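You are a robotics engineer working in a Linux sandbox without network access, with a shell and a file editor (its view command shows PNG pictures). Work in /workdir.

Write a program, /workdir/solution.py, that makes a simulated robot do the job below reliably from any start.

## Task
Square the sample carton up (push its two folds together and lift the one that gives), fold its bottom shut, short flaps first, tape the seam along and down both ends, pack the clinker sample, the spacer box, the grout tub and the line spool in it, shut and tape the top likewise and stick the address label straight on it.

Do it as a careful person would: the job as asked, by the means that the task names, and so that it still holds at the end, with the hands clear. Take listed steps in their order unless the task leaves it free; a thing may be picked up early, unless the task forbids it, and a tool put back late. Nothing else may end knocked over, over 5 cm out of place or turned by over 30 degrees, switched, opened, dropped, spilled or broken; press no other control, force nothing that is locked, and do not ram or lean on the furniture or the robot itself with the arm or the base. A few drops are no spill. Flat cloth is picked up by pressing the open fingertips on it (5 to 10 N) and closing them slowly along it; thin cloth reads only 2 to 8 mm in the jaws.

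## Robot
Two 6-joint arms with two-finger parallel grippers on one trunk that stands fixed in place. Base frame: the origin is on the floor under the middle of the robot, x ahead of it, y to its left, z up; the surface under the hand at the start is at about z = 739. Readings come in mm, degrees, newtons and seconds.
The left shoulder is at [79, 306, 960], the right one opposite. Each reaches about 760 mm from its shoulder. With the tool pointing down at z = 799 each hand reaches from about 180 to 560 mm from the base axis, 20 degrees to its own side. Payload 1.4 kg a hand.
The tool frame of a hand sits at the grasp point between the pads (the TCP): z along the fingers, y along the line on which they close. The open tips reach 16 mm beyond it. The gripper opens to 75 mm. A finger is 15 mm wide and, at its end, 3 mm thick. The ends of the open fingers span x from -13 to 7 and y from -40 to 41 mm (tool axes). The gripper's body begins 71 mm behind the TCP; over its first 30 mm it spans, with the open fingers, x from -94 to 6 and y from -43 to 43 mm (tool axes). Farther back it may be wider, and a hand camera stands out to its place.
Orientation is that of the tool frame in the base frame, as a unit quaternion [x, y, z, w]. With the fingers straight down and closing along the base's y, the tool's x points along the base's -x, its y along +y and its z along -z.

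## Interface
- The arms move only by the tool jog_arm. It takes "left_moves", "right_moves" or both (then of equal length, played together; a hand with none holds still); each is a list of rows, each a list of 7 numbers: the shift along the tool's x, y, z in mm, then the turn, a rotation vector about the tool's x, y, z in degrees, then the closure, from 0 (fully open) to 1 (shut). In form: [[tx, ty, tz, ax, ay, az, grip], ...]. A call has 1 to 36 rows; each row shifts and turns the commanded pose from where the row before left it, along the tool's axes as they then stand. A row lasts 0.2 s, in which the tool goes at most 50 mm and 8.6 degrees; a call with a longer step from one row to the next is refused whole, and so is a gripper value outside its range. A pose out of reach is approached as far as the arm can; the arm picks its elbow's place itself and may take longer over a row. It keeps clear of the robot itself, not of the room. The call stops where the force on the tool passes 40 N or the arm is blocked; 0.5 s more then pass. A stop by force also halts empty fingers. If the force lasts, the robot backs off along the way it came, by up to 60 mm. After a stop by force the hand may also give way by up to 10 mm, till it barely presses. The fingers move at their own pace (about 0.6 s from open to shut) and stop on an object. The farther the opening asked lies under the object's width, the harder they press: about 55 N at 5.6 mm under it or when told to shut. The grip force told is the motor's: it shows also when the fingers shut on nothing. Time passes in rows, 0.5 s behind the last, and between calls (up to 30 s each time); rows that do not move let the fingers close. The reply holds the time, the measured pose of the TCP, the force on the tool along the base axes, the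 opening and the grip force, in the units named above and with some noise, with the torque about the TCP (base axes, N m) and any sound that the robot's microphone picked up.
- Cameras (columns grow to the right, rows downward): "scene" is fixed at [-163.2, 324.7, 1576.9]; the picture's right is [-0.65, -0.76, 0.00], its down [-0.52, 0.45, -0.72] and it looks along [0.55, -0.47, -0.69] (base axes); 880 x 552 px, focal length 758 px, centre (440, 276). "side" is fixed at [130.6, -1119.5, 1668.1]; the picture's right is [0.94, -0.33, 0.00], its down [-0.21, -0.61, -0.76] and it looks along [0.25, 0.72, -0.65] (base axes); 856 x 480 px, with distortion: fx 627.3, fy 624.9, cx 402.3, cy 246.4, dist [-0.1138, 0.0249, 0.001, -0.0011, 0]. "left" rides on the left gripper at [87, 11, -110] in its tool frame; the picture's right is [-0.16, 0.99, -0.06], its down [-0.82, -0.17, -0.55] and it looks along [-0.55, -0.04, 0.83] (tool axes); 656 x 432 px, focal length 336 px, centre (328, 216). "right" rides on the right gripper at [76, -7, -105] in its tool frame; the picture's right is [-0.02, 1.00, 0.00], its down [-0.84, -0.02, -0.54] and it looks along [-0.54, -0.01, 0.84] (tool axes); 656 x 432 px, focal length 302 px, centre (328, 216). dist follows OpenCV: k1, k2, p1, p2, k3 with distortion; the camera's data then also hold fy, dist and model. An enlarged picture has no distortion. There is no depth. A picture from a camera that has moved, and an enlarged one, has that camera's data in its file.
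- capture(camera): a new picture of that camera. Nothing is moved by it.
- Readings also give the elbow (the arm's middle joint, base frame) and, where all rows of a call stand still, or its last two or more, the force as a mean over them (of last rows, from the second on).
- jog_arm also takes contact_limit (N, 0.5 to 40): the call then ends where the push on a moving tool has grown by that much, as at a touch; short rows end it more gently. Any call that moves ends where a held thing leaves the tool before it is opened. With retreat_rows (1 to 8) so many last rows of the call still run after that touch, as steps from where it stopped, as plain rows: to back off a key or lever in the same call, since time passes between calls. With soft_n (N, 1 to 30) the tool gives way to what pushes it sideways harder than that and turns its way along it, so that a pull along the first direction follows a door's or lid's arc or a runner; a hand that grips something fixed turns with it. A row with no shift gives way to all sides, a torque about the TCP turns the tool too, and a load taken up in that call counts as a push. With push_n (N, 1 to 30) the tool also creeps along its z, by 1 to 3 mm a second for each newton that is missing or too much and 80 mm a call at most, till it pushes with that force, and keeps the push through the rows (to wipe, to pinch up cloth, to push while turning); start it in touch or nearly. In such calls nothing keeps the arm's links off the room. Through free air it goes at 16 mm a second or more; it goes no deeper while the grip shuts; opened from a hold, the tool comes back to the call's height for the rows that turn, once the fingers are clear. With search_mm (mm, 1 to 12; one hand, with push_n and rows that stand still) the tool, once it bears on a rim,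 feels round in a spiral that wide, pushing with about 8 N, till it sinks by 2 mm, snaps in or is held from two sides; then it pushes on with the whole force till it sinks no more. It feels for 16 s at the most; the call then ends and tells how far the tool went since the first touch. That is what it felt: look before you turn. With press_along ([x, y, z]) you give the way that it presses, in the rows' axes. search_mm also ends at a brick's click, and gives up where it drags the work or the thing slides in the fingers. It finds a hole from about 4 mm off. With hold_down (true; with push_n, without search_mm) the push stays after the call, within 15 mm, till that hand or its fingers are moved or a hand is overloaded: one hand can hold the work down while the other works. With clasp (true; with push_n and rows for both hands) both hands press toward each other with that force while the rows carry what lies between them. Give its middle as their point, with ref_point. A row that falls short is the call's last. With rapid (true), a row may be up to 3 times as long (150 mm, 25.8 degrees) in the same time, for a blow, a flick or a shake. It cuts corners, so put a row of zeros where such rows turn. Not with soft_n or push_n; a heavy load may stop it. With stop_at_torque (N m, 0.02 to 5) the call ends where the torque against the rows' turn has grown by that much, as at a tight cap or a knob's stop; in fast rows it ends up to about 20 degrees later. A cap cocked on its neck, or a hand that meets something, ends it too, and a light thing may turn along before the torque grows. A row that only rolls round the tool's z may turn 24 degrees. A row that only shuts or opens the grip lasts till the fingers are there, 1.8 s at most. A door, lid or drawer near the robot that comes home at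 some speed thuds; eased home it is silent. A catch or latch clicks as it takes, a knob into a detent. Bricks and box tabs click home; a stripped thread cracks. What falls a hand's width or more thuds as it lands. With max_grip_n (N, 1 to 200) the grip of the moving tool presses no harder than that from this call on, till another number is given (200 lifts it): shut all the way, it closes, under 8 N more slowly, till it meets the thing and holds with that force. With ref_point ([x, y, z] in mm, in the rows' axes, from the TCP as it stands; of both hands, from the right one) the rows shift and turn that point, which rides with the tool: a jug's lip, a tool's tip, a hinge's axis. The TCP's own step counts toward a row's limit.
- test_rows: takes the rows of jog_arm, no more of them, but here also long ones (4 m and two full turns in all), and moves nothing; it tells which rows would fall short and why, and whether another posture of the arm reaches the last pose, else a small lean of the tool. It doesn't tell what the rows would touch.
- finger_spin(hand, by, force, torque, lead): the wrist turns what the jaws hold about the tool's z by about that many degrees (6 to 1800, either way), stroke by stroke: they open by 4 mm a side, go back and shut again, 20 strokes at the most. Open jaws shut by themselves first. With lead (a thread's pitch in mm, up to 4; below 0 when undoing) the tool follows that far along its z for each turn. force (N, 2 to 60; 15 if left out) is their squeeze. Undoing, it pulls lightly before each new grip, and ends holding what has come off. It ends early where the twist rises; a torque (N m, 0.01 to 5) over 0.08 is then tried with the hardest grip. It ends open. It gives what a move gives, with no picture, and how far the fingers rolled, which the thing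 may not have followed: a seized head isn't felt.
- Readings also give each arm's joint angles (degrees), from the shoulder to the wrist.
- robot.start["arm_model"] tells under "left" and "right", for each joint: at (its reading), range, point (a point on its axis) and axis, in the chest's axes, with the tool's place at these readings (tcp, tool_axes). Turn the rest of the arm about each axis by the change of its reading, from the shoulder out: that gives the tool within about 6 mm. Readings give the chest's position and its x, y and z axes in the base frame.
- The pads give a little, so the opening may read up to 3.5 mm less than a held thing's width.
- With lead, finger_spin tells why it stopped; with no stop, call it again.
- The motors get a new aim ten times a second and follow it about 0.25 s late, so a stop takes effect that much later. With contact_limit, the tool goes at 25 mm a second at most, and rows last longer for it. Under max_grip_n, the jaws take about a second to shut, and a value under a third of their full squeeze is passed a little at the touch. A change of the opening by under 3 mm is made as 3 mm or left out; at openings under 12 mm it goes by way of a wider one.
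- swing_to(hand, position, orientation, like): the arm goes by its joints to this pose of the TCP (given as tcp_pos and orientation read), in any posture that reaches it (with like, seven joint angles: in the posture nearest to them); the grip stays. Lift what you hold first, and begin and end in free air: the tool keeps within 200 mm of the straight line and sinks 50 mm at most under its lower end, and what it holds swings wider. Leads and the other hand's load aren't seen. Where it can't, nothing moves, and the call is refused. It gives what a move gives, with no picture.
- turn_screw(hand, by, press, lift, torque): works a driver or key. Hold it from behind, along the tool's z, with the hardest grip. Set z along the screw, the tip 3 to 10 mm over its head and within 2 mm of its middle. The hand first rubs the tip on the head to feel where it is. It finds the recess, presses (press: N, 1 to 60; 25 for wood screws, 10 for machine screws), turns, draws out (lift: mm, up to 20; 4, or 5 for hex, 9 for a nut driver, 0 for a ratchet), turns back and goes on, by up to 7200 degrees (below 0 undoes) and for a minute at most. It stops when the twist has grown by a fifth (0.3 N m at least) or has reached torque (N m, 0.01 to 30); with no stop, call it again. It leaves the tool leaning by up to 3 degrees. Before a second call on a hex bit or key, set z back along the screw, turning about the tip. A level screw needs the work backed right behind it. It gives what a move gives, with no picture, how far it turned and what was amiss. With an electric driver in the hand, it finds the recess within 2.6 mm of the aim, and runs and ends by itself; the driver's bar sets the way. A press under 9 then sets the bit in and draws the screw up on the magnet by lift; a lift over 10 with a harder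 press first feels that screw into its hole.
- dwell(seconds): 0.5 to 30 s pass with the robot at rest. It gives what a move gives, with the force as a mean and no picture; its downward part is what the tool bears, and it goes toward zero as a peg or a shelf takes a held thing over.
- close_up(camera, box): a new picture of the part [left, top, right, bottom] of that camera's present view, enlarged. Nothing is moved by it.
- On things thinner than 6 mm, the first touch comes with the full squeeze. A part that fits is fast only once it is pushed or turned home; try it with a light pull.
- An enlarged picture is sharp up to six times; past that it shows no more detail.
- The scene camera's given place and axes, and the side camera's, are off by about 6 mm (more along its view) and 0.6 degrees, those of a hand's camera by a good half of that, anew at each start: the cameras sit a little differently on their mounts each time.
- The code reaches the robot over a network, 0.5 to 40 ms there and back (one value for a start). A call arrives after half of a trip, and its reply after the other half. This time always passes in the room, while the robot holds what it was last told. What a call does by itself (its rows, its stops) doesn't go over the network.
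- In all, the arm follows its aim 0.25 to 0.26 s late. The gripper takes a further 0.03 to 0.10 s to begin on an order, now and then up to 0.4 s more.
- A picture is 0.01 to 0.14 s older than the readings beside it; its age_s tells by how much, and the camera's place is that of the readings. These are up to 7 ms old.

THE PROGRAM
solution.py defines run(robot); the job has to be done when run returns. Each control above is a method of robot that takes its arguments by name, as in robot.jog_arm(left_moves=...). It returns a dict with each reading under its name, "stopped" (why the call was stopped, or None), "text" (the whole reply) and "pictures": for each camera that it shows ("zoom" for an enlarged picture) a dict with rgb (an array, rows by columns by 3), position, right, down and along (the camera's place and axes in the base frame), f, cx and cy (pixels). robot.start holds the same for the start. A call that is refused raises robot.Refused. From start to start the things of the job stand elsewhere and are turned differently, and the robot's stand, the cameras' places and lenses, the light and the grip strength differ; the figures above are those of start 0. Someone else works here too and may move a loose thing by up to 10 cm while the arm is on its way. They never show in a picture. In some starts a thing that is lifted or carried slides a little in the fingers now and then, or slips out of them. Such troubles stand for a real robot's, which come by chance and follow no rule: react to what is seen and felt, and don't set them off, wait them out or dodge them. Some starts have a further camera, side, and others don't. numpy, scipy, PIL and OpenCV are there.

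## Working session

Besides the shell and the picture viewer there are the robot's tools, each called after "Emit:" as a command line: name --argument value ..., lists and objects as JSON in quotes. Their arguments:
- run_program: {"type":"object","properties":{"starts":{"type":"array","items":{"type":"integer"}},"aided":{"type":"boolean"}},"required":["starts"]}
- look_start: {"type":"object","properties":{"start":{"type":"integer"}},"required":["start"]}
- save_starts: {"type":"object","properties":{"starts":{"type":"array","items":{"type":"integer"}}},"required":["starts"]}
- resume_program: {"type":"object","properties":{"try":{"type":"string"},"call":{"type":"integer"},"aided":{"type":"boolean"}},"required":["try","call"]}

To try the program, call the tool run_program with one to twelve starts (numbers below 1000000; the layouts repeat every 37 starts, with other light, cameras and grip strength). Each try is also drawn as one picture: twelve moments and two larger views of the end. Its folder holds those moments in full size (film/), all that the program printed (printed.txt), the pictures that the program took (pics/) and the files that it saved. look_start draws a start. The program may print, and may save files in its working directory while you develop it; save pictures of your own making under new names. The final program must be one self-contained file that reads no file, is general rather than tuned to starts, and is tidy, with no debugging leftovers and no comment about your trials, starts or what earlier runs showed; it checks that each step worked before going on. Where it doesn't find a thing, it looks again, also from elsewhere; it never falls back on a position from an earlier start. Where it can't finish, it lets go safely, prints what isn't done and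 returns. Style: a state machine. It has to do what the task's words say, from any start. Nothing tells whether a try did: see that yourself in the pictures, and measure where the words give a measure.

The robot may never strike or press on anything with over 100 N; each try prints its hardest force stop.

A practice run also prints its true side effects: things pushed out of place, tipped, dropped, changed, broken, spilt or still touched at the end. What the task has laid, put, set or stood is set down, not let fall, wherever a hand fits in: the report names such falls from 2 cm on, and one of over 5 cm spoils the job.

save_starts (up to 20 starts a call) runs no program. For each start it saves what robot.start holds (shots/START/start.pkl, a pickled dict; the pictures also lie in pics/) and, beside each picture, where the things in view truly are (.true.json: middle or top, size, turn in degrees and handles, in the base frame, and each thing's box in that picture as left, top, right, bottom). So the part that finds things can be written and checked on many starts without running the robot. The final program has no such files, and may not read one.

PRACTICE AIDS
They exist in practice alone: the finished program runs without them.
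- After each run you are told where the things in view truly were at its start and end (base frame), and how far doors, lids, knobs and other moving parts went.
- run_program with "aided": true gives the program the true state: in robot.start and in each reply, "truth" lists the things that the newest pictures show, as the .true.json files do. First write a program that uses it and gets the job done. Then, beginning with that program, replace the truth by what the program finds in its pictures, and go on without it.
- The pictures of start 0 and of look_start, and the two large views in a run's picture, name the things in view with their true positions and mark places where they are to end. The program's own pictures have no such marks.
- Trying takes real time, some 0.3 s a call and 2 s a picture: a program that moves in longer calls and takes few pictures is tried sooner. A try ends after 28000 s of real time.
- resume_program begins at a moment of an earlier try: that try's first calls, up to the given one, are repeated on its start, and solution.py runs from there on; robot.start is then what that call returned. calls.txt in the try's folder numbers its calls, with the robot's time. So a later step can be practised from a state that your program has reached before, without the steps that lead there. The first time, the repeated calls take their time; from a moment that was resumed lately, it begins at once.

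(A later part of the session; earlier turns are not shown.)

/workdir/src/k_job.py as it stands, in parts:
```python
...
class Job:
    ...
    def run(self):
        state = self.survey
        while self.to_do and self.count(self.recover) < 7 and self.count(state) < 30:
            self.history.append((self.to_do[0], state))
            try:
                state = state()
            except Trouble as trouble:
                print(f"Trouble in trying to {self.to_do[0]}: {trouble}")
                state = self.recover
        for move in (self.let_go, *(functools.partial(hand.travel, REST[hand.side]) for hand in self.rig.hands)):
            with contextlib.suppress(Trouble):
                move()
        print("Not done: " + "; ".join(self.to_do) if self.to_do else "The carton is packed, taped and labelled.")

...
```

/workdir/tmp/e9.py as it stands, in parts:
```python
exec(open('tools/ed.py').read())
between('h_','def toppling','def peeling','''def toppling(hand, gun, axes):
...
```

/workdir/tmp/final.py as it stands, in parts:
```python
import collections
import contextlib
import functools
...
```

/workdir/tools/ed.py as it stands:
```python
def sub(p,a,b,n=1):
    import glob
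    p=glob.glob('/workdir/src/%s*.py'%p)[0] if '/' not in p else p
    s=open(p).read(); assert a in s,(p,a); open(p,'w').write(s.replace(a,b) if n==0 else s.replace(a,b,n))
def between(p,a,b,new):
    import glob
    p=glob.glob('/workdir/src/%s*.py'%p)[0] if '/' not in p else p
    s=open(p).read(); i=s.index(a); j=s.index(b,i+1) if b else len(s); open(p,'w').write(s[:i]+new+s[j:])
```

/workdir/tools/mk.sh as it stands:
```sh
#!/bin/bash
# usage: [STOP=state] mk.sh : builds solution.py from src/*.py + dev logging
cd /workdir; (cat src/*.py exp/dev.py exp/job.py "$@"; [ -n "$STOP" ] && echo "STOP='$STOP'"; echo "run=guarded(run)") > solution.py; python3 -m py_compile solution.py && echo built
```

```bash
cd /workdir && cat > tmp/e.py <<'EOF'
exec(open('tools/ed.py').read())
sub('a_', 'import collections\n', '''"""Make up a flat carton, pack it, tape it shut and label it, with two arms.

The state machine is the class Job at the end of the file. It rests on
  Rig     the arms and cameras: moves that allow for the soft joints and keep off all that is known,
  Scene   the things, found by fitting their shapes to the pictures of all cameras,
  Porter  taking loose things up and setting them down.
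Lengths are in mm, angles in degrees and forces in newtons. Poses are 4 x 4 matrices in the work frame,
which is the base frame levelled on the bench, with z = 0 on its top.
"""

import collections
''')
sub('k_', 'except Trouble as trouble:', 'except (Trouble, ValueError) as trouble:')
EOF
python3 tmp/e.py
sleep 500; tail -n +19 tmp/dry.txt
```

```text
18 n548 59s W0 (-3 -81 0) R:gun/0 sq 0/35/-48 0/16/0 R:gun/0 R:gun/0 R:tub [6] R:spo [2] R:sam L:box [1] R:box R:gun/0 R:gun/0
19 n511 54s W1 (-30 -54 21) R:gun/0 sq 0/35/-24 0/16/0 R:gun/0 R:tub [1] R:spo [0] R:sam [2] R:box R:gun/0 R:gun/0
20 n606 77s W1 (-29 20 -6) L:tub L:sam sq 0/62/0 0/16/-24 R:gun/0 R:gun/0 R:tub L:spo R:spo L:sam [1] R:sam L:box [1] R:box R:gun/0 R:gun/0
21 n572 61s W1 (1 -18 8) R:gun/0 sq 0/35/0 0/16/-24 R:gun/0 R:tub L:spo R:spo L:sam [1] R:sam L:box [0] R:box R:gun/0 R:gun/0
22 n530 58s W2 (6 -25 21) R:gun/0 sq 0/35/-36 0/16/-24 R:gun/0 R:gun/0 [6] R:tub [2] R:spo [4] R:sam [3] R:box R:gun/0 R:gun/0
23 n541 51s W1 sq 0/35/0 0/16/0 R:gun/15 R:gun/0 R:tub L:spo R:spo [1] R:sam L:box [2] R:box R:gun/0 R:gun/0
24 n573 62s W1 (1 6 -14) L:sam sq 0/48/0 0/16/-24 R:gun/0 R:gun/0 [1] R:tub [2] R:spo L:sam [1] R:sam L:box [1] R:box R:gun/0 R:gun/0
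25 n551 70s W1 (2 -5 9) L:spo sq 0/35/-12 0/16/-12 R:gun/0 R:gun/0 R:tub [6] R:spo [1] R:sam L:box [2] R:box R:gun/0 R:gun/0
26 n567 80s W1 (41 2 0) R:gun/0 sq 0/35/0 0/16/-12 R:gun/0 R:gun/0 R:tub L:spo [6] R:spo [1] R:sam L:box [1] R:box R:gun/0 R:gun/0
27 n568 56s W0 (24 -27 -5) R:gun/0 sq 0/35/-36 0/16/0 R:gun/0 R:gun/0 R:tub L:spo R:spo [4] R:sam [7] L:box [2] R:box R:gun/0 R:gun/0
28 n551 45s W0 (-9 -31 0) sq 0/35/-48 0/16/0 R:gun/0 R:gun/0 R:tub R:spo [6] L:sam [1] R:sam L:box [0] R:box R:gun/0 R:gun/0
29 n573 47s W0 (-21 3 -10) L:sam L:spo sq 0/35/-36 0/16/-24 R:gun/0 R:gun/0 R:tub [3] R:spo [4] R:sam L:box [2] R:box R:gun/0 R:gun/0
30 n569 68s W2 (-57 7 -32) L:sam sq 0/35/-48 0/16/-24 R:gun/0 R:gun/0 R:tub R:spo L:sam [4] R:sam L:box [5] R:box R:gun/0 R:gun/0
31 n605 55s W1 (-10 14 0) L:sam L:spo sq 0/35/0 0/16/-36 R:gun/0 R:gun/0 R:tub L:spo R:spo L:sam [1] R:sam L:box [0] R:box R:gun/0 R:gun/0
32 n547 49s W0 (-25 -29 0) R:gun/0 sq 0/35/-36 0/16/0 R:gun/0 R:gun/0 R:tub R:spo [4] R:sam L:box [2] R:box R:gun/0 R:gun/0
33 n583 89s W2 (41 -34 -5) L:sam L:box R:gun/0 sq 0/48/24 0/16/-12 R:gun/0 R:gun/0 R:tub R:spo [6] R:sam L:box [3] R:box R:gun/0 R:gun/0
34 n550 77s W2 (-17 -11 0) L:sam L:tub R:gun/0 sq 25/48/-36 0/16/-12 R:gun/0 R:tub R:spo [6] R:sam [1] R:box R:gun/0 R:gun/0
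35 n521 59s W1 (28 -12 14) sq 0/35/0 0/16/-12 R:gun/0 R:tub L:spo R:spo [1] R:sam L:box [1] R:box R:gun/0
36 n551 52s W0 sq 0/35/0 0/16/-36 L:box R:gun/0 sq 0/35/0 0/16/-12 R:gun/0 R:gun/0 R:tub [1] R:spo [3] R:sam L:box [1] R:box R:gun/0 R:gun/0
```

```bash
cd /workdir && tools/mk.sh && cp -r src old/src_099
```

```text
built
```

Emit:
run_program --starts '[242,246,248,235,254,256,257,258,244,253,255,259]'

```text
start 242: the program ran to its end; ended at 1987 s after 1727 calls; force stops 0; side effects: none; picture: runs/099_start242/film.png
truly, at the start (base frame, mm): sample carton middle [494.0, -340.0, 737.0], turned -84.0 degrees; clinker sample middle [533.0, -98.0, 748.0], turned 117.0 degrees; sample carton inside top [450.0, -345.0, 819.0], turned -84.0 degrees; spacer box middle [458.0, 55.0, 753.0], turned 26.0 degrees; grout tub middle [445.0, -95.0, 756.0], turned -5.0 degrees; line spool middle [564.0, 17.0, 753.0], turned -73.0 degrees; address label middle [683.0, -12.0, 811.0], turned -97.0 degrees; sample carton left bottom flap middle [404.0, -319.0, 744.0], turned to 0.0 degrees (shut 90.0, open 0.0); sample carton front bottom flap middle [403.0, -349.0, 737.0], turned to 0.0 degrees (shut 90.0, open 0.0); sample carton left wall middle [491.0, -310.0, 744.0], turned to 2.0 degrees (shut 90.0, open 0.0); sample carton back bottom flap middle [419.0, -508.0, 747.0], turned to 0.0 degrees (shut 90.0, open 0.0); sample carton left top flap middle [578.0, -301.0, 744.0], turned to 0.0 degrees (shut 90.0, open 0.0); sample carton front top flap middle [585.0, -331.0, 737.0], turned to 0.0 degrees (shut 90.0, open 0.0); sample carton back wall middle [510.0, -499.0, 747.0], turned to 178.0 degrees (shut 90.0, open 0.0)
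truly, at the end (base frame, mm): sample carton middle [553.0, -157.0, 788.0], turned -54.0 degrees; clinker sample middle [455.0, -190.0, 755.0], turned 124.0 degrees; sample carton inside top [487.0, -205.0, 743.0], turned -54.0 degrees; spacer box middle [526.0, -178.0, 760.0], turned 121.0 degrees; grout tub middle [513.0, -267.0, 763.0], turned -60.0 degrees; line spool middle [473.0, -117.0, 760.0], turned 112.0 degrees; address label middle [452.0, -225.0, 841.0], turned -145.0 degrees; sample carton back wall middle [417.0, -248.0, 788.0], turned to 87.8 degrees (shut 90.0, open 0.0); sample carton back top flap middle [450.0, -224.0, 839.0], turned to 90.2 degrees (shut 90.0, open 0.0); sample carton right top flap middle [528.0, -259.0, 835.0], turned to 89.9 degrees (shut 90.0, open 0.0); sample carton back bottom flap middle [450.0, -224.0, 737.0], turned to 90.0 degrees (shut 90.0, open 0.0); sample carton right wall middle [551.0, -293.0, 788.0], turned to 92.2 degrees (shut 90.0, open 0.0); red tape gun middle [530.0, -677.0, 765.0], turned -6.0 degrees; sample carton left top flap middle [442.0, -146.0, 835.0], turned to 89.9 degrees (shut 90.0, open 0.0); sample carton front top flap middle [520.0, -181.0, 839.0], turned to 90.2 degrees (shut 90.0, open 0.0)
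truly, parts that move: sample carton left bottom flap turns from 90 (shut) to 0 (open) degrees: 0 at the start, -0.4 to 127.9 on the way, 89.7 at the end; sample carton front bottom flap turns from 90 (shut) to 0 (open) degrees: 0 at the start, -21.6 to 90.3 on the way, 90 at the end; sample carton left wall turns from 90 (shut) to 0 (open) degrees: 2 at the start, 2 to 135 on the way, 92.2 at the end; sample carton back bottom flap turns from 90 (shut) to 0 (open) degrees: 0 at the start, -20.7 to 90.3 on the way, 90 at the end; sample carton left top flap turns from 90 (shut) to 0 (open) degrees: 0 at the start, -1.6 to 124 on the way, 89.9 at the end; sample carton front top flap turns from 90 (shut) to 0 (open) degrees: 0 at the start, -20.7 to 90.3 on the way, 90.2 at the end; sample carton back wall turns from 90 (shut) to 0 (open) degrees: 178 at the start, 45 to 178 on the way, 87.8 at the end; sample carton back top flap turns from 90 (shut) to 0 (open) degrees: 0 at the start, -21 to 90.3 on the way, 90.2 at the end

start 246: the program ran to its end; ended at 936 s after 767 calls; force stops 0; side effects: none; picture: runs/099_start246/film.png
truly, at the start (base frame, mm): clinker sample middle [445.0, -102.0, 759.0], turned -145.0 degrees; sample carton inside top [441.0, -297.0, 831.0], turned -76.0 degrees; spacer box middle [577.0, -12.0, 764.0], turned -16.0 degrees; grout tub middle [637.0, 54.0, 767.0], turned 133.0 degrees; line spool middle [471.0, 38.0, 764.0], turned -10.0 degrees; address label middle [689.0, -52.0, 822.0], turned -90.0 degrees; sample carton left bottom flap middle [392.0, -279.0, 756.0], turned to 0.0 degrees (shut 90.0, open 0.0); sample carton front bottom flap middle [395.0, -309.0, 749.0], turned to 0.0 degrees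 (shut 90.0, open 0.0); sample carton left wall middle [476.0, -257.0, 756.0], turned to 2.0 degrees (shut 90.0, open 0.0); sample carton back bottom flap middle [434.0, -464.0, 758.0], turned to 0.0 degrees (shut 90.0, open 0.0); sample carton left top flap middle [561.0, -236.0, 756.0], turned to 0.0 degrees (shut 90.0, open 0.0); sample carton front top flap middle [572.0, -264.0, 749.0], turned to 0.0 degrees (shut 90.0, open 0.0); sample carton right bottom flap middle [446.0, -492.0, 752.0], turned to -0.0 degrees (shut 90.0, open 0.0); sample carton back wall middle [523.0, -441.0, 758.0], turned to 178.0 degrees (shut 90.0, open 0.0); sample carton right wall middle [530.0, -471.0, 752.0], turned to 2.0 degrees (shut 90.0, open 0.0); sample carton back top flap middle [611.0, -419.0, 758.0], turned to 0.0 degrees (shut 90.0, open 0.0)
truly, at the end (base frame, mm): sample carton middle [419.0, -243.0, 879.0], turned -56.0 degrees; clinker sample middle [434.0, 144.0, 759.0], turned -90.0 degrees; sample carton inside top [486.0, -197.0, 923.0], turned -56.0 degrees; spacer box middle [577.0, -12.0, 764.0], turned -16.0 degrees; grout tub middle [637.0, 54.0, 767.0], turned 133.0 degrees; line spool middle [471.0, 38.0, 764.0], turned -10.0 degrees; address label middle [689.0, -52.0, 822.0], turned -90.0 degrees; sample carton front bottom flap middle [446.0, -225.0, 954.0], turned to 53.1 degrees (shut 90.0, open 0.0); sample carton front top flap middle [419.0, -242.0, 787.0], turned to 1.4 degrees (shut 90.0, open 0.0); sample carton right bottom flap middle [523.0, -255.0, 926.0], turned to 88.8 degrees (shut 90.0, open 0.0); sample carton right wall middle [547.0, -287.0, 879.0], turned to 92.1 degrees (shut 90.0, open 0.0); sample carton left bottom flap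 middle [446.0, -135.0, 926.0], turned to 88.8 degrees (shut 90.0, open 0.0); sample carton right top flap middle [547.0, -287.0, 791.0], turned to 0.0 degrees (shut 90.0, open 0.0); sample carton left wall middle [422.0, -102.0, 879.0], turned to 92.1 degrees (shut 90.0, open 0.0); sample carton back bottom flap middle [524.0, -165.0, 954.0], turned to 53.1 degrees (shut 90.0, open 0.0)
truly, parts that move: sample carton left bottom flap turns from 90 (shut) to 0 (open) degrees: 0 at the start, -0.9 to 127.7 on the way, 88.8 at the end; sample carton front bottom flap turns from 90 (shut) to 0 (open) degrees: 0 at the start, -21.4 to 90.3 on the way, 53.1 at the end; sample carton left wall turns from 90 (shut) to 0 (open) degrees: 2 at the start, 2 to 135 on the way, 92.1 at the end; sample carton back bottom flap turns from 90 (shut) to 0 (open) degrees: 0 at the start, -21.1 to 90.3 on the way, 53.1 at the end; sample carton left top flap turns from 90 (shut) to 0 (open) degrees: 0 at the start, 0 to 0 on the way, -0 at the end; sample carton front top flap turns from 90 (shut) to 0 (open) degrees: 0 at the start, -0.1 to 1.9 on the way, 1.4 at the end; sample carton right bottom flap turns from 90 (shut) to 0 (open) degrees: -0 at the start, -0 to 126 on the way, 88.8 at the end; sample carton back wall turns from 90 (shut) to 0 (open) degrees: 178 at the start, 45 to 178 on the way, 87.9 at the end

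start 248: the program ran to its end; ended at 1943 s after 1644 calls; force stops 0; side effects: none; picture: runs/099_start248/film.png
truly, at the start (base frame, mm): sample carton middle [384.0, -142.0, 739.0], turned -71.0 degrees; clinker sample middle [303.0, 86.0, 751.0], turned -57.0 degrees; sample carton inside top [342.0, -156.0, 821.0], turned -71.0 degrees; spacer box middle [436.0, 88.0, 755.0], turned -129.0 degrees; grout tub middle [257.0, 330.0, 757.0], turned -60.0 degrees; line spool middle [317.0, 226.0, 755.0], turned -159.0 degrees; address label middle [447.0, 218.0, 813.0], turned -85.0 degrees; sample carton left bottom flap middle [292.0, -141.0, 746.0], turned to 0.0 degrees (shut 90.0, open 0.0); label feeder middle [473.0, 220.0, 775.0], turned -85.0 degrees; sample carton front bottom flap middle [298.0, -171.0, 739.0], turned to 0.0 degrees (shut 90.0, open 0.0); sample carton left wall middle [375.0, -114.0, 746.0], turned to 2.0 degrees (shut 90.0, open 0.0); sample carton left top flap middle [458.0, -86.0, 746.0], turned to 0.0 degrees (shut 90.0, open 0.0); sample carton front top flap middle [471.0, -113.0, 739.0], turned to 0.0 degrees (shut 90.0, open 0.0); crayon pack middle [480.0, 346.0, 748.0], turned 1.0 degrees; sample carton back bottom flap middle [349.0, -323.0, 749.0], turned to 0.0 degrees (shut 90.0, open 0.0); sample carton back wall middle [435.0, -294.0, 749.0], turned to 178.0 degrees (shut 90.0, open 0.0)
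truly, at the end (base frame, mm): sample carton middle [561.0, -158.0, 790.0], turned -55.0 degrees; clinker sample middle [460.0, -195.0, 757.0], turned -57.0 degrees; spacer box middle [528.0, -183.0, 762.0], turned -56.0 degrees; grout tub middle [521.0, -267.0, 764.0], turned 154.0 degrees; line spool middle [482.0, -116.0, 762.0], turned -83.0 degrees; address label middle [458.0, -227.0, 842.0], turned -147.0 degrees; crayon pack middle [480.0, 346.0, 748.0], turned 1.0 degrees; red tape gun middle [457.0, -483.0, 766.0], turned 10.0 degrees; label feeder middle [473.0, 220.0, 775.0], turned -85.0 degrees; sample carton back wall middle [423.0, -246.0, 790.0], turned to 87.8 degrees (shut 90.0, open 0.0); sample carton back top flap middle [456.0, -223.0, 840.0], turned to 90.2 degrees (shut 90.0, open 0.0); sample carton right top flap middle [534.0, -260.0, 837.0], turned to 89.9 degrees (shut 90.0, open 0.0); spare tape roll middle [520.0, -698.0, 762.0], turned -86.0 degrees; sample carton back bottom flap middle [456.0, -223.0, 739.0], turned to 90.0 degrees (shut 90.0, open 0.0); sample carton right wall middle [555.0, -294.0, 790.0], turned to 92.2 degrees (shut 90.0, open 0.0); sample carton left top flap middle [450.0, -144.0, 837.0], turned to 89.9 degrees (shut 90.0, open 0.0)
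truly, parts that move: sample carton left bottom flap turns from 90 (shut) to 0 (open) degrees: 0 at the start, 0 to 127 on the way, 89.7 at the end; sample carton front bottom flap turns from 90 (shut) to 0 (open) degrees: 0 at the start, -21 to 90.3 on the way, 90 at the end; sample carton left wall turns from 90 (shut) to 0 (open) degrees: 2 at the start, 2 to 135 on the way, 92.2 at the end; sample carton left top flap turns from 90 (shut) to 0 (open) degrees: 0 at the start, -1 to 123.1 on the way, 89.9 at the end; sample carton front top flap turns from 90 (shut) to 0 (open) degrees: 0 at the start, -20.7 to 90.3 on the way, 90.2 at the end; sample carton back bottom flap turns from 90 (shut) to 0 (open) degrees: 0 at the start, -20.8 to 90.3 on the way, 90 at the end; sample carton back wall turns from 90 (shut) to 0 (open) degrees: 178 at the start, 45 to 178 on the way, 87.8 at the end; sample carton right bottom flap turns from 90 (shut) to 0 (open) degrees: -0 at the start, -0 to 125.6 on the way, 89.7 at the end

start 235: the program ran to its end; ended at 1740 s after 1483 calls; force stops 0; side effects: none; picture: runs/099_start235/film.png
truly, at the start (base frame, mm): sample carton middle [433.0, -211.0, 735.0], turned -91.0 degrees; clinker sample middle [396.0, 40.0, 746.0], turned 93.0 degrees; sample carton inside top [388.0, -210.0, 817.0], turned -91.0 degrees; spacer box middle [555.0, 14.0, 752.0], turned 4.0 degrees; grout tub middle [470.0, 186.0, 751.0], turned -150.0 degrees; line spool middle [346.0, 216.0, 753.0], turned -103.0 degrees; address label middle [588.0, 133.0, 809.0], turned -103.0 degrees; sample carton left bottom flap middle [346.0, -179.0, 742.0], turned to 0.0 degrees (shut 90.0, open 0.0); sample carton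 front bottom flap middle [341.0, -209.0, 735.0], turned to 0.0 degrees (shut 90.0, open 0.0); sample carton left wall middle [433.0, -181.0, 742.0], turned to 2.0 degrees (shut 90.0, open 0.0); sample carton back bottom flap middle [338.0, -369.0, 745.0], turned to 0.0 degrees (shut 90.0, open 0.0); sample carton back wall middle [429.0, -371.0, 745.0], turned to 178.0 degrees (shut 90.0, open 0.0); sample carton right bottom flap middle [341.0, -399.0, 738.0], turned to -0.0 degrees (shut 90.0, open 0.0); sample carton left top flap middle [521.0, -183.0, 742.0], turned to 0.0 degrees (shut 90.0, open 0.0); sample carton right wall middle [428.0, -402.0, 738.0], turned to 2.0 degrees (shut 90.0, open 0.0); sample carton front top flap middle [524.0, -213.0, 735.0], turned to 0.0 degrees (shut 90.0, open 0.0)
truly, at the end (base frame, mm): sample carton middle [540.0, -171.0, 786.0], turned -56.0 degrees; clinker sample middle [433.0, -207.0, 753.0], turned 125.0 degrees; sample carton inside top [473.0, -218.0, 741.0], turned -56.0 degrees; spacer box middle [503.0, -193.0, 759.0], turned 124.0 degrees; grout tub middle [499.0, -278.0, 758.0], turned 139.0 degrees; line spool middle [458.0, -127.0, 760.0], turned -9.0 degrees; address label middle [437.0, -237.0, 839.0], turned -147.0 degrees; red tape gun middle [459.0, -544.0, 763.0], turned -19.0 degrees; sample carton back wall middle [402.0, -259.0, 786.0], turned to 87.7 degrees (shut 90.0, open 0.0); sample carton back top flap middle [435.0, -235.0, 837.0], turned to 90.2 degrees (shut 90.0, open 0.0); crayon pack middle [554.0, 296.0, 745.0], turned 9.0 degrees; sample carton right top flap middle [513.0, -273.0, 833.0], turned to 89.9 degrees (shut 90.0, open 0.0); spare tape roll middle [452.0, -729.0,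 757.0], turned -94.0 degrees; sample carton back bottom flap middle [435.0, -235.0, 735.0], turned to 90.0 degrees (shut 90.0, open 0.0); sample carton right wall middle [534.0, -307.0, 786.0], turned to 92.3 degrees (shut 90.0, open 0.0); sample carton left top flap middle [429.0, -157.0, 833.0], turned to 89.9 degrees (shut 90.0, open 0.0)
truly, parts that move: sample carton left bottom flap turns from 90 (shut) to 0 (open) degrees: 0 at the start, 0 to 127.2 on the way, 89.7 at the end; sample carton front bottom flap turns from 90 (shut) to 0 (open) degrees: 0 at the start, -21.6 to 90.3 on the way, 90 at the end; sample carton left wall turns from 90 (shut) to 0 (open) degrees: 2 at the start, 2 to 135 on the way, 92.3 at the end; sample carton back bottom flap turns from 90 (shut) to 0 (open) degrees: 0 at the start, -20.5 to 90.3 on the way, 90 at the end; sample carton back wall turns from 90 (shut) to 0 (open) degrees: 178 at the start, 45 to 178 on the way, 87.7 at the end; sample carton right bottom flap turns from 90 (shut) to 0 (open) degrees: -0 at the start, -1.4 to 125.4 on the way, 89.7 at the end; sample carton left top flap turns from 90 (shut) to 0 (open) degrees: 0 at the start, -1.8 to 121.2 on the way, 89.9 at the end; sample carton right wall turns from 90 (shut) to 0 (open) degrees: 2 at the start, 2 to 135 on the way, 92.3 at the end

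start 254: the program ran to its end; ended at 1684 s after 1393 calls; force stops 0; side effects: none; picture: runs/099_start254/film.png
truly, at the start (base frame, mm): sample carton middle [450.0, -191.0, 741.0], turned -96.0 degrees; clinker sample middle [369.0, 13.0, 752.0], turned -165.0 degrees; sample carton inside top [405.0, -186.0, 823.0], turned -96.0 degrees; spacer box middle [525.0, 123.0, 756.0], turned -16.0 degrees; grout tub middle [411.0, 122.0, 760.0], turned -85.0 degrees; line spool middle [313.0, 164.0, 759.0], turned 63.0 degrees; address label middle [553.0, 7.0, 815.0], turned -84.0 degrees; sample carton left bottom flap middle [366.0, -151.0, 748.0], turned to 0.0 degrees (shut 90.0, open 0.0); sample carton front bottom flap middle [359.0, -180.0, 741.0], turned to 0.0 degrees (shut 90.0, open 0.0); sample carton left wall middle [453.0, -161.0, 748.0], turned to 2.0 degrees (shut 90.0, open 0.0); sample carton back bottom flap middle [341.0, -339.0, 751.0], turned to 0.0 degrees (shut 90.0, open 0.0); sample carton right bottom flap middle [342.0, -370.0, 744.0], turned to -0.0 degrees (shut 90.0, open 0.0); sample carton back wall middle [432.0, -349.0, 751.0], turned to 178.0 degrees (shut 90.0, open 0.0); sample carton left top flap middle [540.0, -170.0, 748.0], turned to 0.0 degrees (shut 90.0, open 0.0); sample carton right wall middle [429.0, -380.0, 744.0], turned to 2.0 degrees (shut 90.0, open 0.0); sample carton front top flap middle [541.0, -201.0, 741.0], turned to 0.0 degrees (shut 90.0, open 0.0)
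truly, at the end (base frame, mm): sample carton middle [536.0, -181.0, 792.0], turned -55.0 degrees; clinker sample middle [428.0, -221.0, 759.0], turned -57.0 degrees; sample carton inside top [469.0, -228.0, 747.0], turned -55.0 degrees; spacer box middle [501.0, -209.0, 763.0], turned -56.0 degrees; grout tub middle [496.0, -291.0, 767.0], turned -140.0 degrees; line spool middle [455.0, -144.0, 766.0], turned 23.0 degrees; address label middle [435.0, -246.0, 844.0], turned -145.0 degrees; crayon pack middle [474.0, 253.0, 751.0], turned 0.0 degrees; sample carton back wall middle [399.0, -271.0, 792.0], turned to 87.8 degrees (shut 90.0, open 0.0); sample carton back top flap middle [432.0, -247.0, 842.0], turned to 90.2 degrees (shut 90.0, open 0.0); sample carton right top flap middle [510.0, -283.0, 839.0], turned to 89.9 degrees (shut 90.0, open 0.0); sample carton back bottom flap middle [432.0, -247.0, 741.0], turned to 90.0 degrees (shut 90.0, open 0.0); red tape gun middle [532.0, -572.0, 768.0], turned 32.0 degrees; sample carton right wall middle [532.0, -317.0, 792.0], turned to 92.2 degrees (shut 90.0, open 0.0); sample carton left top flap middle [425.0, -169.0, 839.0], turned to 89.9 degrees (shut 90.0, open 0.0); sample carton front top flap middle [503.0, -205.0, 842.0], turned to 90.2 degrees (shut 90.0, open 0.0)
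truly, parts that move: sample carton left bottom flap turns from 90 (shut) to 0 (open) degrees: 0 at the start, -0.4 to 127.4 on the way, 89.7 at the end; sample carton front bottom flap turns from 90 (shut) to 0 (open) degrees: 0 at the start, -21.2 to 90.3 on the way, 90 at the end; sample carton left wall turns from 90 (shut) to 0 (open) degrees: 2 at the start, 2 to 135 on the way, 92.2 at the end; sample carton back bottom flap turns from 90 (shut) to 0 (open) degrees: 0 at the start, -20.7 to 90.3 on the way, 90 at the end; sample carton right bottom flap turns from 90 (shut) to 0 (open) degrees: -0 at the start, -0 to 125.9 on the way, 89.7 at the end; sample carton back wall turns from 90 (shut) to 0 (open) degrees: 178 at the start, 45 to 178 on the way, 87.8 at the end; sample carton left top flap turns from 90 (shut) to 0 (open) degrees: 0 at the start, -0.7 to 121.5 on the way, 89.9 at the end; sample carton right wall turns from 90 (shut) to 0 (open) degrees: 2 at the start, 2 to 135 on the way, 92.2 at the end

start 256: the program ran to its end; ended at 1633 s after 1393 calls; force stops 0; side effects: none; picture: runs/099_start256/film.png
truly, at the start (base frame, mm): sample carton middle [462.0, -249.0, 744.0], turned -92.0 degrees; clinker sample middle [288.0, -31.0, 755.0], turned -83.0 degrees; sample carton inside top [417.0, -248.0, 825.0], turned -92.0 degrees; spacer box middle [376.0, 32.0, 758.0], turned -161.0 degrees; grout tub middle [412.0, -58.0, 761.0], turned -76.0 degrees; line spool middle [386.0, 130.0, 760.0], turned 62.0 degrees; address label middle [524.0, -17.0, 817.0], turned -86.0 degrees; sample carton left bottom flap middle [376.0, -216.0, 750.0], turned to 0.0 degrees (shut 90.0, open 0.0); sample carton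 front bottom flap middle [371.0, -246.0, 744.0], turned to 0.0 degrees (shut 90.0, open 0.0); sample carton back bottom flap middle [365.0, -406.0, 753.0], turned to 0.0 degrees (shut 90.0, open 0.0); sample carton left wall middle [463.0, -219.0, 750.0], turned to 2.0 degrees (shut 90.0, open 0.0); sample carton right bottom flap middle [367.0, -436.0, 747.0], turned to -0.0 degrees (shut 90.0, open 0.0); sample carton back wall middle [456.0, -409.0, 753.0], turned to 178.0 degrees (shut 90.0, open 0.0); crayon pack middle [458.0, 232.0, 754.0], turned 10.0 degrees; sample carton right wall middle [455.0, -439.0, 747.0], turned to 2.0 degrees (shut 90.0, open 0.0); sample carton left top flap middle [551.0, -223.0, 750.0], turned to 0.0 degrees (shut 90.0, open 0.0)
truly, at the end (base frame, mm): sample carton middle [523.0, -210.0, 794.0], turned -61.0 degrees; clinker sample middle [417.0, -249.0, 762.0], turned -63.0 degrees; sample carton inside top [452.0, -250.0, 750.0], turned -61.0 degrees; spacer box middle [492.0, -241.0, 764.0], turned 117.0 degrees; grout tub middle [477.0, -324.0, 768.0], turned -76.0 degrees; line spool middle [453.0, -170.0, 767.0], turned 150.0 degrees; address label middle [417.0, -270.0, 847.0], turned -152.0 degrees; sample carton back wall middle [382.0, -293.0, 794.0], turned to 91.9 degrees (shut 90.0, open 0.0); sample carton back top flap middle [418.0, -274.0, 845.0], turned to 90.2 degrees (shut 90.0, open 0.0); crayon pack middle [458.0, 232.0, 754.0], turned 10.0 degrees; red tape gun middle [456.0, -609.0, 771.0], turned 27.0 degrees; sample carton right top flap middle [486.0, -315.0, 841.0], turned to 89.9 degrees (shut 90.0, open 0.0); sample carton right wall middle [507.0, -350.0, 794.0], turned to 88.1 degrees (shut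 90.0, open 0.0); sample carton back bottom flap middle [418.0, -274.0, 744.0], turned to 90.0 degrees (shut 90.0, open 0.0); sample carton left top flap middle [419.0, -189.0, 841.0], turned to 89.9 degrees (shut 90.0, open 0.0); sample carton front top flap middle [488.0, -230.0, 845.0], turned to 90.2 degrees (shut 90.0, open 0.0)
truly, parts that move: sample carton left bottom flap turns from 90 (shut) to 0 (open) degrees: 0 at the start, 0 to 127.8 on the way, 89.7 at the end; sample carton front bottom flap turns from 90 (shut) to 0 (open) degrees: 0 at the start, -21.5 to 90.3 on the way, 90 at the end; sample carton back bottom flap turns from 90 (shut) to 0 (open) degrees: 0 at the start, -20.4 to 90.3 on the way, 90 at the end; sample carton left wall turns from 90 (shut) to 0 (open) degrees: 2 at the start, 2 to 135 on the way, 88.1 at the end; sample carton right bottom flap turns from 90 (shut) to 0 (open) degrees: -0 at the start, -0.3 to 124.1 on the way, 89.7 at the end; sample carton back wall turns from 90 (shut) to 0 (open) degrees: 178 at the start, 45 to 178 on the way, 91.9 at the end; sample carton right wall turns from 90 (shut) to 0 (open) degrees: 2 at the start, 2 to 135 on the way, 88.1 at the end; sample carton left top flap turns from 90 (shut) to 0 (open) degrees: 0 at the start, -2 to 121.2 on the way, 89.9 at the end

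start 257: the program ran to its end; ended at 1768 s after 1493 calls; force stops 0; side effects: none; picture: runs/099_start257/film.png
truly, at the start (base frame, mm): sample carton middle [397.0, -108.0, 746.0], turned -84.0 degrees; clinker sample middle [309.0, 151.0, 756.0], turned 9.0 degrees; sample carton inside top [352.0, -113.0, 828.0], turned -84.0 degrees; spacer box middle [418.0, 105.0, 760.0], turned -89.0 degrees; grout tub middle [296.0, 76.0, 762.0], turned 74.0 degrees; line spool middle [286.0, 245.0, 762.0], turned -99.0 degrees; address label middle [562.0, 129.0, 819.0], turned -90.0 degrees; sample carton left bottom flap middle [307.0, -87.0, 753.0], turned to 0.0 degrees (shut 90.0, open 0.0); sample carton front bottom flap middle [306.0, -117.0, 746.0], turned to 0.0 degrees (shut 90.0, open 0.0); sample carton left wall middle [394.0, -78.0, 753.0], turned to 2.0 degrees (shut 90.0, open 0.0); sample carton back bottom flap middle [322.0, -277.0, 755.0], turned to 0.0 degrees (shut 90.0, open 0.0); sample carton left top flap middle [481.0, -70.0, 753.0], turned to 0.0 degrees (shut 90.0, open 0.0); sample carton back wall middle [413.0, -267.0, 755.0], turned to 178.0 degrees (shut 90.0, open 0.0); sample carton front top flap middle [488.0, -99.0, 746.0], turned to 0.0 degrees (shut 90.0, open 0.0); sample carton right bottom flap middle [329.0, -306.0, 749.0], turned to -0.0 degrees (shut 90.0, open 0.0); sample carton right wall middle [416.0, -298.0, 749.0], turned to 2.0 degrees (shut 90.0, open 0.0)
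truly, at the end (base frame, mm): sample carton middle [543.0, -177.0, 796.0], turned -56.0 degrees; clinker sample middle [435.0, -214.0, 763.0], turned 122.0 degrees; sample carton inside top [476.0, -223.0, 752.0], turned -56.0 degrees; spacer box middle [506.0, -200.0, 767.0], turned -55.0 degrees; grout tub middle [503.0, -287.0, 769.0], turned -141.0 degrees; line spool middle [465.0, -136.0, 770.0], turned -6.0 degrees; address label middle [441.0, -242.0, 849.0], turned -146.0 degrees; red tape gun middle [453.0, -537.0, 773.0], turned 44.0 degrees; crayon pack middle [496.0, 340.0, 754.0], turned 11.0 degrees; sample carton back wall middle [405.0, -265.0, 796.0], turned to 88.1 degrees (shut 90.0, open 0.0); sample carton back top flap middle [439.0, -242.0, 847.0], turned to 90.2 degrees (shut 90.0, open 0.0); spare tape roll middle [471.0, -695.0, 769.0], turned -90.0 degrees; sample carton right top flap middle [515.0, -279.0, 843.0], turned to 89.9 degrees (shut 90.0, open 0.0); sample carton back bottom flap middle [439.0, -242.0, 746.0], turned to 90.0 degrees (shut 90.0, open 0.0); sample carton right wall middle [537.0, -313.0, 796.0], turned to 91.9 degrees (shut 90.0, open 0.0); sample carton left top flap middle [433.0, -163.0, 843.0], turned to 89.9 degrees (shut 90.0, open 0.0)
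truly, parts that move: sample carton left bottom flap turns from 90 (shut) to 0 (open) degrees: 0 at the start, -0.2 to 128.3 on the way, 89.7 at the end; sample carton front bottom flap turns from 90 (shut) to 0 (open) degrees: 0 at the start, -21.4 to 90.3 on the way, 90 at the end; sample carton left wall turns from 90 (shut) to 0 (open) degrees: 2 at the start, 2 to 135 on the way, 91.9 at the end; sample carton back bottom flap turns from 90 (shut) to 0 (open) degrees: 0 at the start, -20.6 to 90.3 on the way, 90 at the end; sample carton left top flap turns from 90 (shut) to 0 (open) degrees: 0 at the start, -1.1 to 121.3 on the way, 89.9 at the end; sample carton back wall turns from 90 (shut) to 0 (open) degrees: 178 at the start, 45 to 178 on the way, 88.1 at the end; sample carton front top flap turns from 90 (shut) to 0 (open) degrees: 0 at the start, -20.4 to 90.3 on the way, 90.2 at the end; sample carton right bottom flap turns from 90 (shut) to 0 (open) degrees: -0 at the start, -0.5 to 125.3 on the way, 89.7 at the end

start 258: the program ran to its end; ended at 1748 s after 1485 calls; force stops 0; side effects: none; picture: runs/099_start258/film.png
truly, at the start (base frame, mm): sample carton middle [454.0, -229.0, 736.0], turned -87.0 degrees; clinker sample middle [391.0, 38.0, 746.0], turned -137.0 degrees; sample carton inside top [409.0, -232.0, 818.0], turned -87.0 degrees; spacer box middle [485.0, 0.0, 751.0], turned -88.0 degrees; grout tub middle [397.0, 191.0, 752.0], turned 133.0 degrees; line spool middle [513.0, 118.0, 753.0], turned 117.0 degrees; address label middle [609.0, 68.0, 809.0], turned -99.0 degrees; sample carton left bottom flap middle [365.0, -204.0, 743.0], turned to 0.0 degrees (shut 90.0, open 0.0); sample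 carton front bottom flap middle [363.0, -234.0, 736.0], turned to 0.0 degrees (shut 90.0, open 0.0); sample carton left wall middle [452.0, -199.0, 743.0], turned to 2.0 degrees (shut 90.0, open 0.0); sample carton back bottom flap middle [372.0, -394.0, 746.0], turned to 0.0 degrees (shut 90.0, open 0.0); crayon pack middle [551.0, 246.0, 746.0], turned 14.0 degrees; sample carton left top flap middle [539.0, -194.0, 743.0], turned to 0.0 degrees (shut 90.0, open 0.0); sample carton back wall middle [463.0, -389.0, 746.0], turned to 178.0 degrees (shut 90.0, open 0.0); sample carton front top flap middle [545.0, -224.0, 736.0], turned to 0.0 degrees (shut 90.0, open 0.0); sample carton back top flap middle [554.0, -383.0, 746.0], turned to 0.0 degrees (shut 90.0, open 0.0)
truly, at the end (base frame, mm): sample carton middle [540.0, -176.0, 787.0], turned -55.0 degrees; clinker sample middle [436.0, -220.0, 753.0], turned -55.0 degrees; sample carton inside top [473.0, -224.0, 742.0], turned -55.0 degrees; spacer box middle [507.0, -205.0, 758.0], turned 125.0 degrees; grout tub middle [505.0, -293.0, 759.0], turned 93.0 degrees; line spool middle [466.0, -144.0, 760.0], turned -163.0 degrees; address label middle [439.0, -243.0, 840.0], turned -145.0 degrees; sample carton back wall middle [404.0, -268.0, 787.0], turned to 88.9 degrees (shut 90.0, open 0.0); sample carton back top flap middle [438.0, -245.0, 837.0], turned to 90.2 degrees (shut 90.0, open 0.0); sample carton right top flap middle [514.0, -280.0, 834.0], turned to 89.9 degrees (shut 90.0, open 0.0); crayon pack middle [551.0, 246.0, 746.0], turned 14.0 degrees; sample carton back bottom flap middle [438.0, -245.0, 736.0], turned to 90.0 degrees (shut 90.0, open 0.0); sample carton right wall middle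 [537.0, -314.0, 787.0], turned to 91.1 degrees (shut 90.0, open 0.0); sample carton left top flap middle [430.0, -165.0, 834.0], turned to 89.9 degrees (shut 90.0, open 0.0); red tape gun middle [539.0, -634.0, 763.0], turned 39.0 degrees; sample carton front top flap middle [507.0, -200.0, 837.0], turned to 90.2 degrees (shut 90.0, open 0.0)
truly, parts that move: sample carton left bottom flap turns from 90 (shut) to 0 (open) degrees: 0 at the start, 0 to 126 on the way, 89.7 at the end; sample carton front bottom flap turns from 90 (shut) to 0 (open) degrees: 0 at the start, -21.5 to 90.3 on the way, 90 at the end; sample carton left wall turns from 90 (shut) to 0 (open) degrees: 2 at the start, 2 to 135 on the way, 91.1 at the end; sample carton back bottom flap turns from 90 (shut) to 0 (open) degrees: 0 at the start, -20 to 90.3 on the way, 90 at the end; sample carton left top flap turns from 90 (shut) to 0 (open) degrees: 0 at the start, -2.7 to 120.9 on the way, 89.9 at the end; sample carton back wall turns from 90 (shut) to 0 (open) degrees: 178 at the start, 45 to 178 on the way, 88.9 at the end; sample carton front top flap turns from 90 (shut) to 0 (open) degrees: 0 at the start, -20 to 90.3 on the way, 90.2 at the end; sample carton back top flap turns from 90 (shut) to 0 (open) degrees: 0 at the start, -20.8 to 90.3 on the way, 90.2 at the end

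start 244: the program ran to its end; ended at 1671 s after 1466 calls; force stops 0; side effects: none; picture: runs/099_start244/film.png
truly, at the start (base frame, mm): sample carton middle [459.0, -255.0, 737.0], turned -131.0 degrees; clinker sample middle [288.0, 45.0, 747.0], turned 85.0 degrees; sample carton inside top [426.0, -225.0, 818.0], turned -131.0 degrees; spacer box middle [364.0, 7.0, 753.0], turned -84.0 degrees; grout tub middle [398.0, 148.0, 754.0], turned 155.0 degrees; line spool middle [261.0, 175.0, 752.0], turned -116.0 degrees; address label middle [494.0, 32.0, 810.0], turned -112.0 degrees; sample carton back bottom flap middle [285.0, -316.0, 746.0], turned to 0.0 degrees (shut 90.0, open 0.0); sample carton front bottom flap middle [390.0, -195.0, 737.0], turned to 0.0 degrees (shut 90.0, open 0.0); sample carton left bottom flap middle [413.0, -175.0, 743.0], turned to 0.0 degrees (shut 90.0, open 0.0); sample carton right bottom flap middle [269.0, -341.0, 739.0], turned to -0.0 degrees (shut 90.0, open 0.0); sample carton back wall middle [354.0, -375.0, 746.0], turned to 178.0 degrees (shut 90.0, open 0.0); sample carton left wall middle [479.0, -232.0, 743.0], turned to 2.0 degrees (shut 90.0, open 0.0); sample carton right wall middle [335.0, -398.0, 739.0], turned to 2.0 degrees (shut 90.0, open 0.0); sample carton back top flap middle [423.0, -435.0, 746.0], turned to 0.0 degrees (shut 90.0, open 0.0); sample carton front top flap middle [528.0, -315.0, 737.0], turned to 0.0 degrees (shut 90.0, open 0.0)
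truly, at the end (base frame, mm): sample carton middle [532.0, -213.0, 787.0], turned -59.0 degrees; clinker sample middle [423.0, -244.0, 754.0], turned 120.0 degrees; sample carton inside top [462.0, -255.0, 743.0], turned -59.0 degrees; spacer box middle [493.0, -232.0, 760.0], turned -60.0 degrees; grout tub middle [486.0, -317.0, 761.0], turned 109.0 degrees; line spool middle [457.0, -167.0, 759.0], turned -160.0 degrees; address label middle [425.0, -274.0, 840.0], turned -150.0 degrees; crayon pack middle [445.0, 266.0, 746.0], turned 14.0 degrees; sample carton back wall middle [389.0, -292.0, 787.0], turned to 87.8 degrees (shut 90.0, open 0.0); sample carton back top flap middle [424.0, -271.0, 838.0], turned to 90.2 degrees (shut 90.0, open 0.0); red tape gun middle [427.0, -627.0, 764.0], turned -17.0 degrees; sample carton right top flap middle [499.0, -312.0, 834.0], turned to 89.9 degrees (shut 90.0, open 0.0); sample carton right wall middle [518.0, -348.0, 787.0], turned to 92.2 degrees (shut 90.0, open 0.0); sample carton back bottom flap middle [424.0, -271.0, 737.0], turned to 90.0 degrees (shut 90.0, open 0.0); sample carton left top flap middle [423.0, -192.0, 834.0], turned to 89.9 degrees (shut 90.0, open 0.0); sample carton right bottom flap middle [499.0, -312.0, 740.0], turned to 89.7 degrees (shut 90.0, open 0.0)
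truly, parts that move: sample carton back bottom flap turns from 90 (shut) to 0 (open) degrees: 0 at the start, -20.1 to 90.3 on the way, 90 at the end; sample carton front bottom flap turns from 90 (shut) to 0 (open) degrees: 0 at the start, -21.7 to 90.3 on the way, 90 at the end; sample carton left bottom flap turns from 90 (shut) to 0 (open) degrees: 0 at the start, -0.6 to 127.8 on the way, 89.7 at the end; sample carton right bottom flap turns from 90 (shut) to 0 (open) degrees: -0 at the start, -0.1 to 124.8 on the way, 89.7 at the end; sample carton back wall turns from 90 (shut) to 0 (open) degrees: 178 at the start, 45 to 178 on the way, 87.8 at the end; sample carton left wall turns from 90 (shut) to 0 (open) degrees: 2 at the start, 2 to 135 on the way, 92.2 at the end; sample carton right wall turns from 90 (shut) to 0 (open) degrees: 2 at the start, 2 to 135 on the way, 92.2 at the end; sample carton back top flap turns from 90 (shut) to 0 (open) degrees: 0 at the start, -21.3 to 90.3 on the way, 90.2 at the end

start 253: the program ran to its end; ended at 1823 s after 1551 calls; force stops 0; side effects: none; picture: runs/099_start253/film.png
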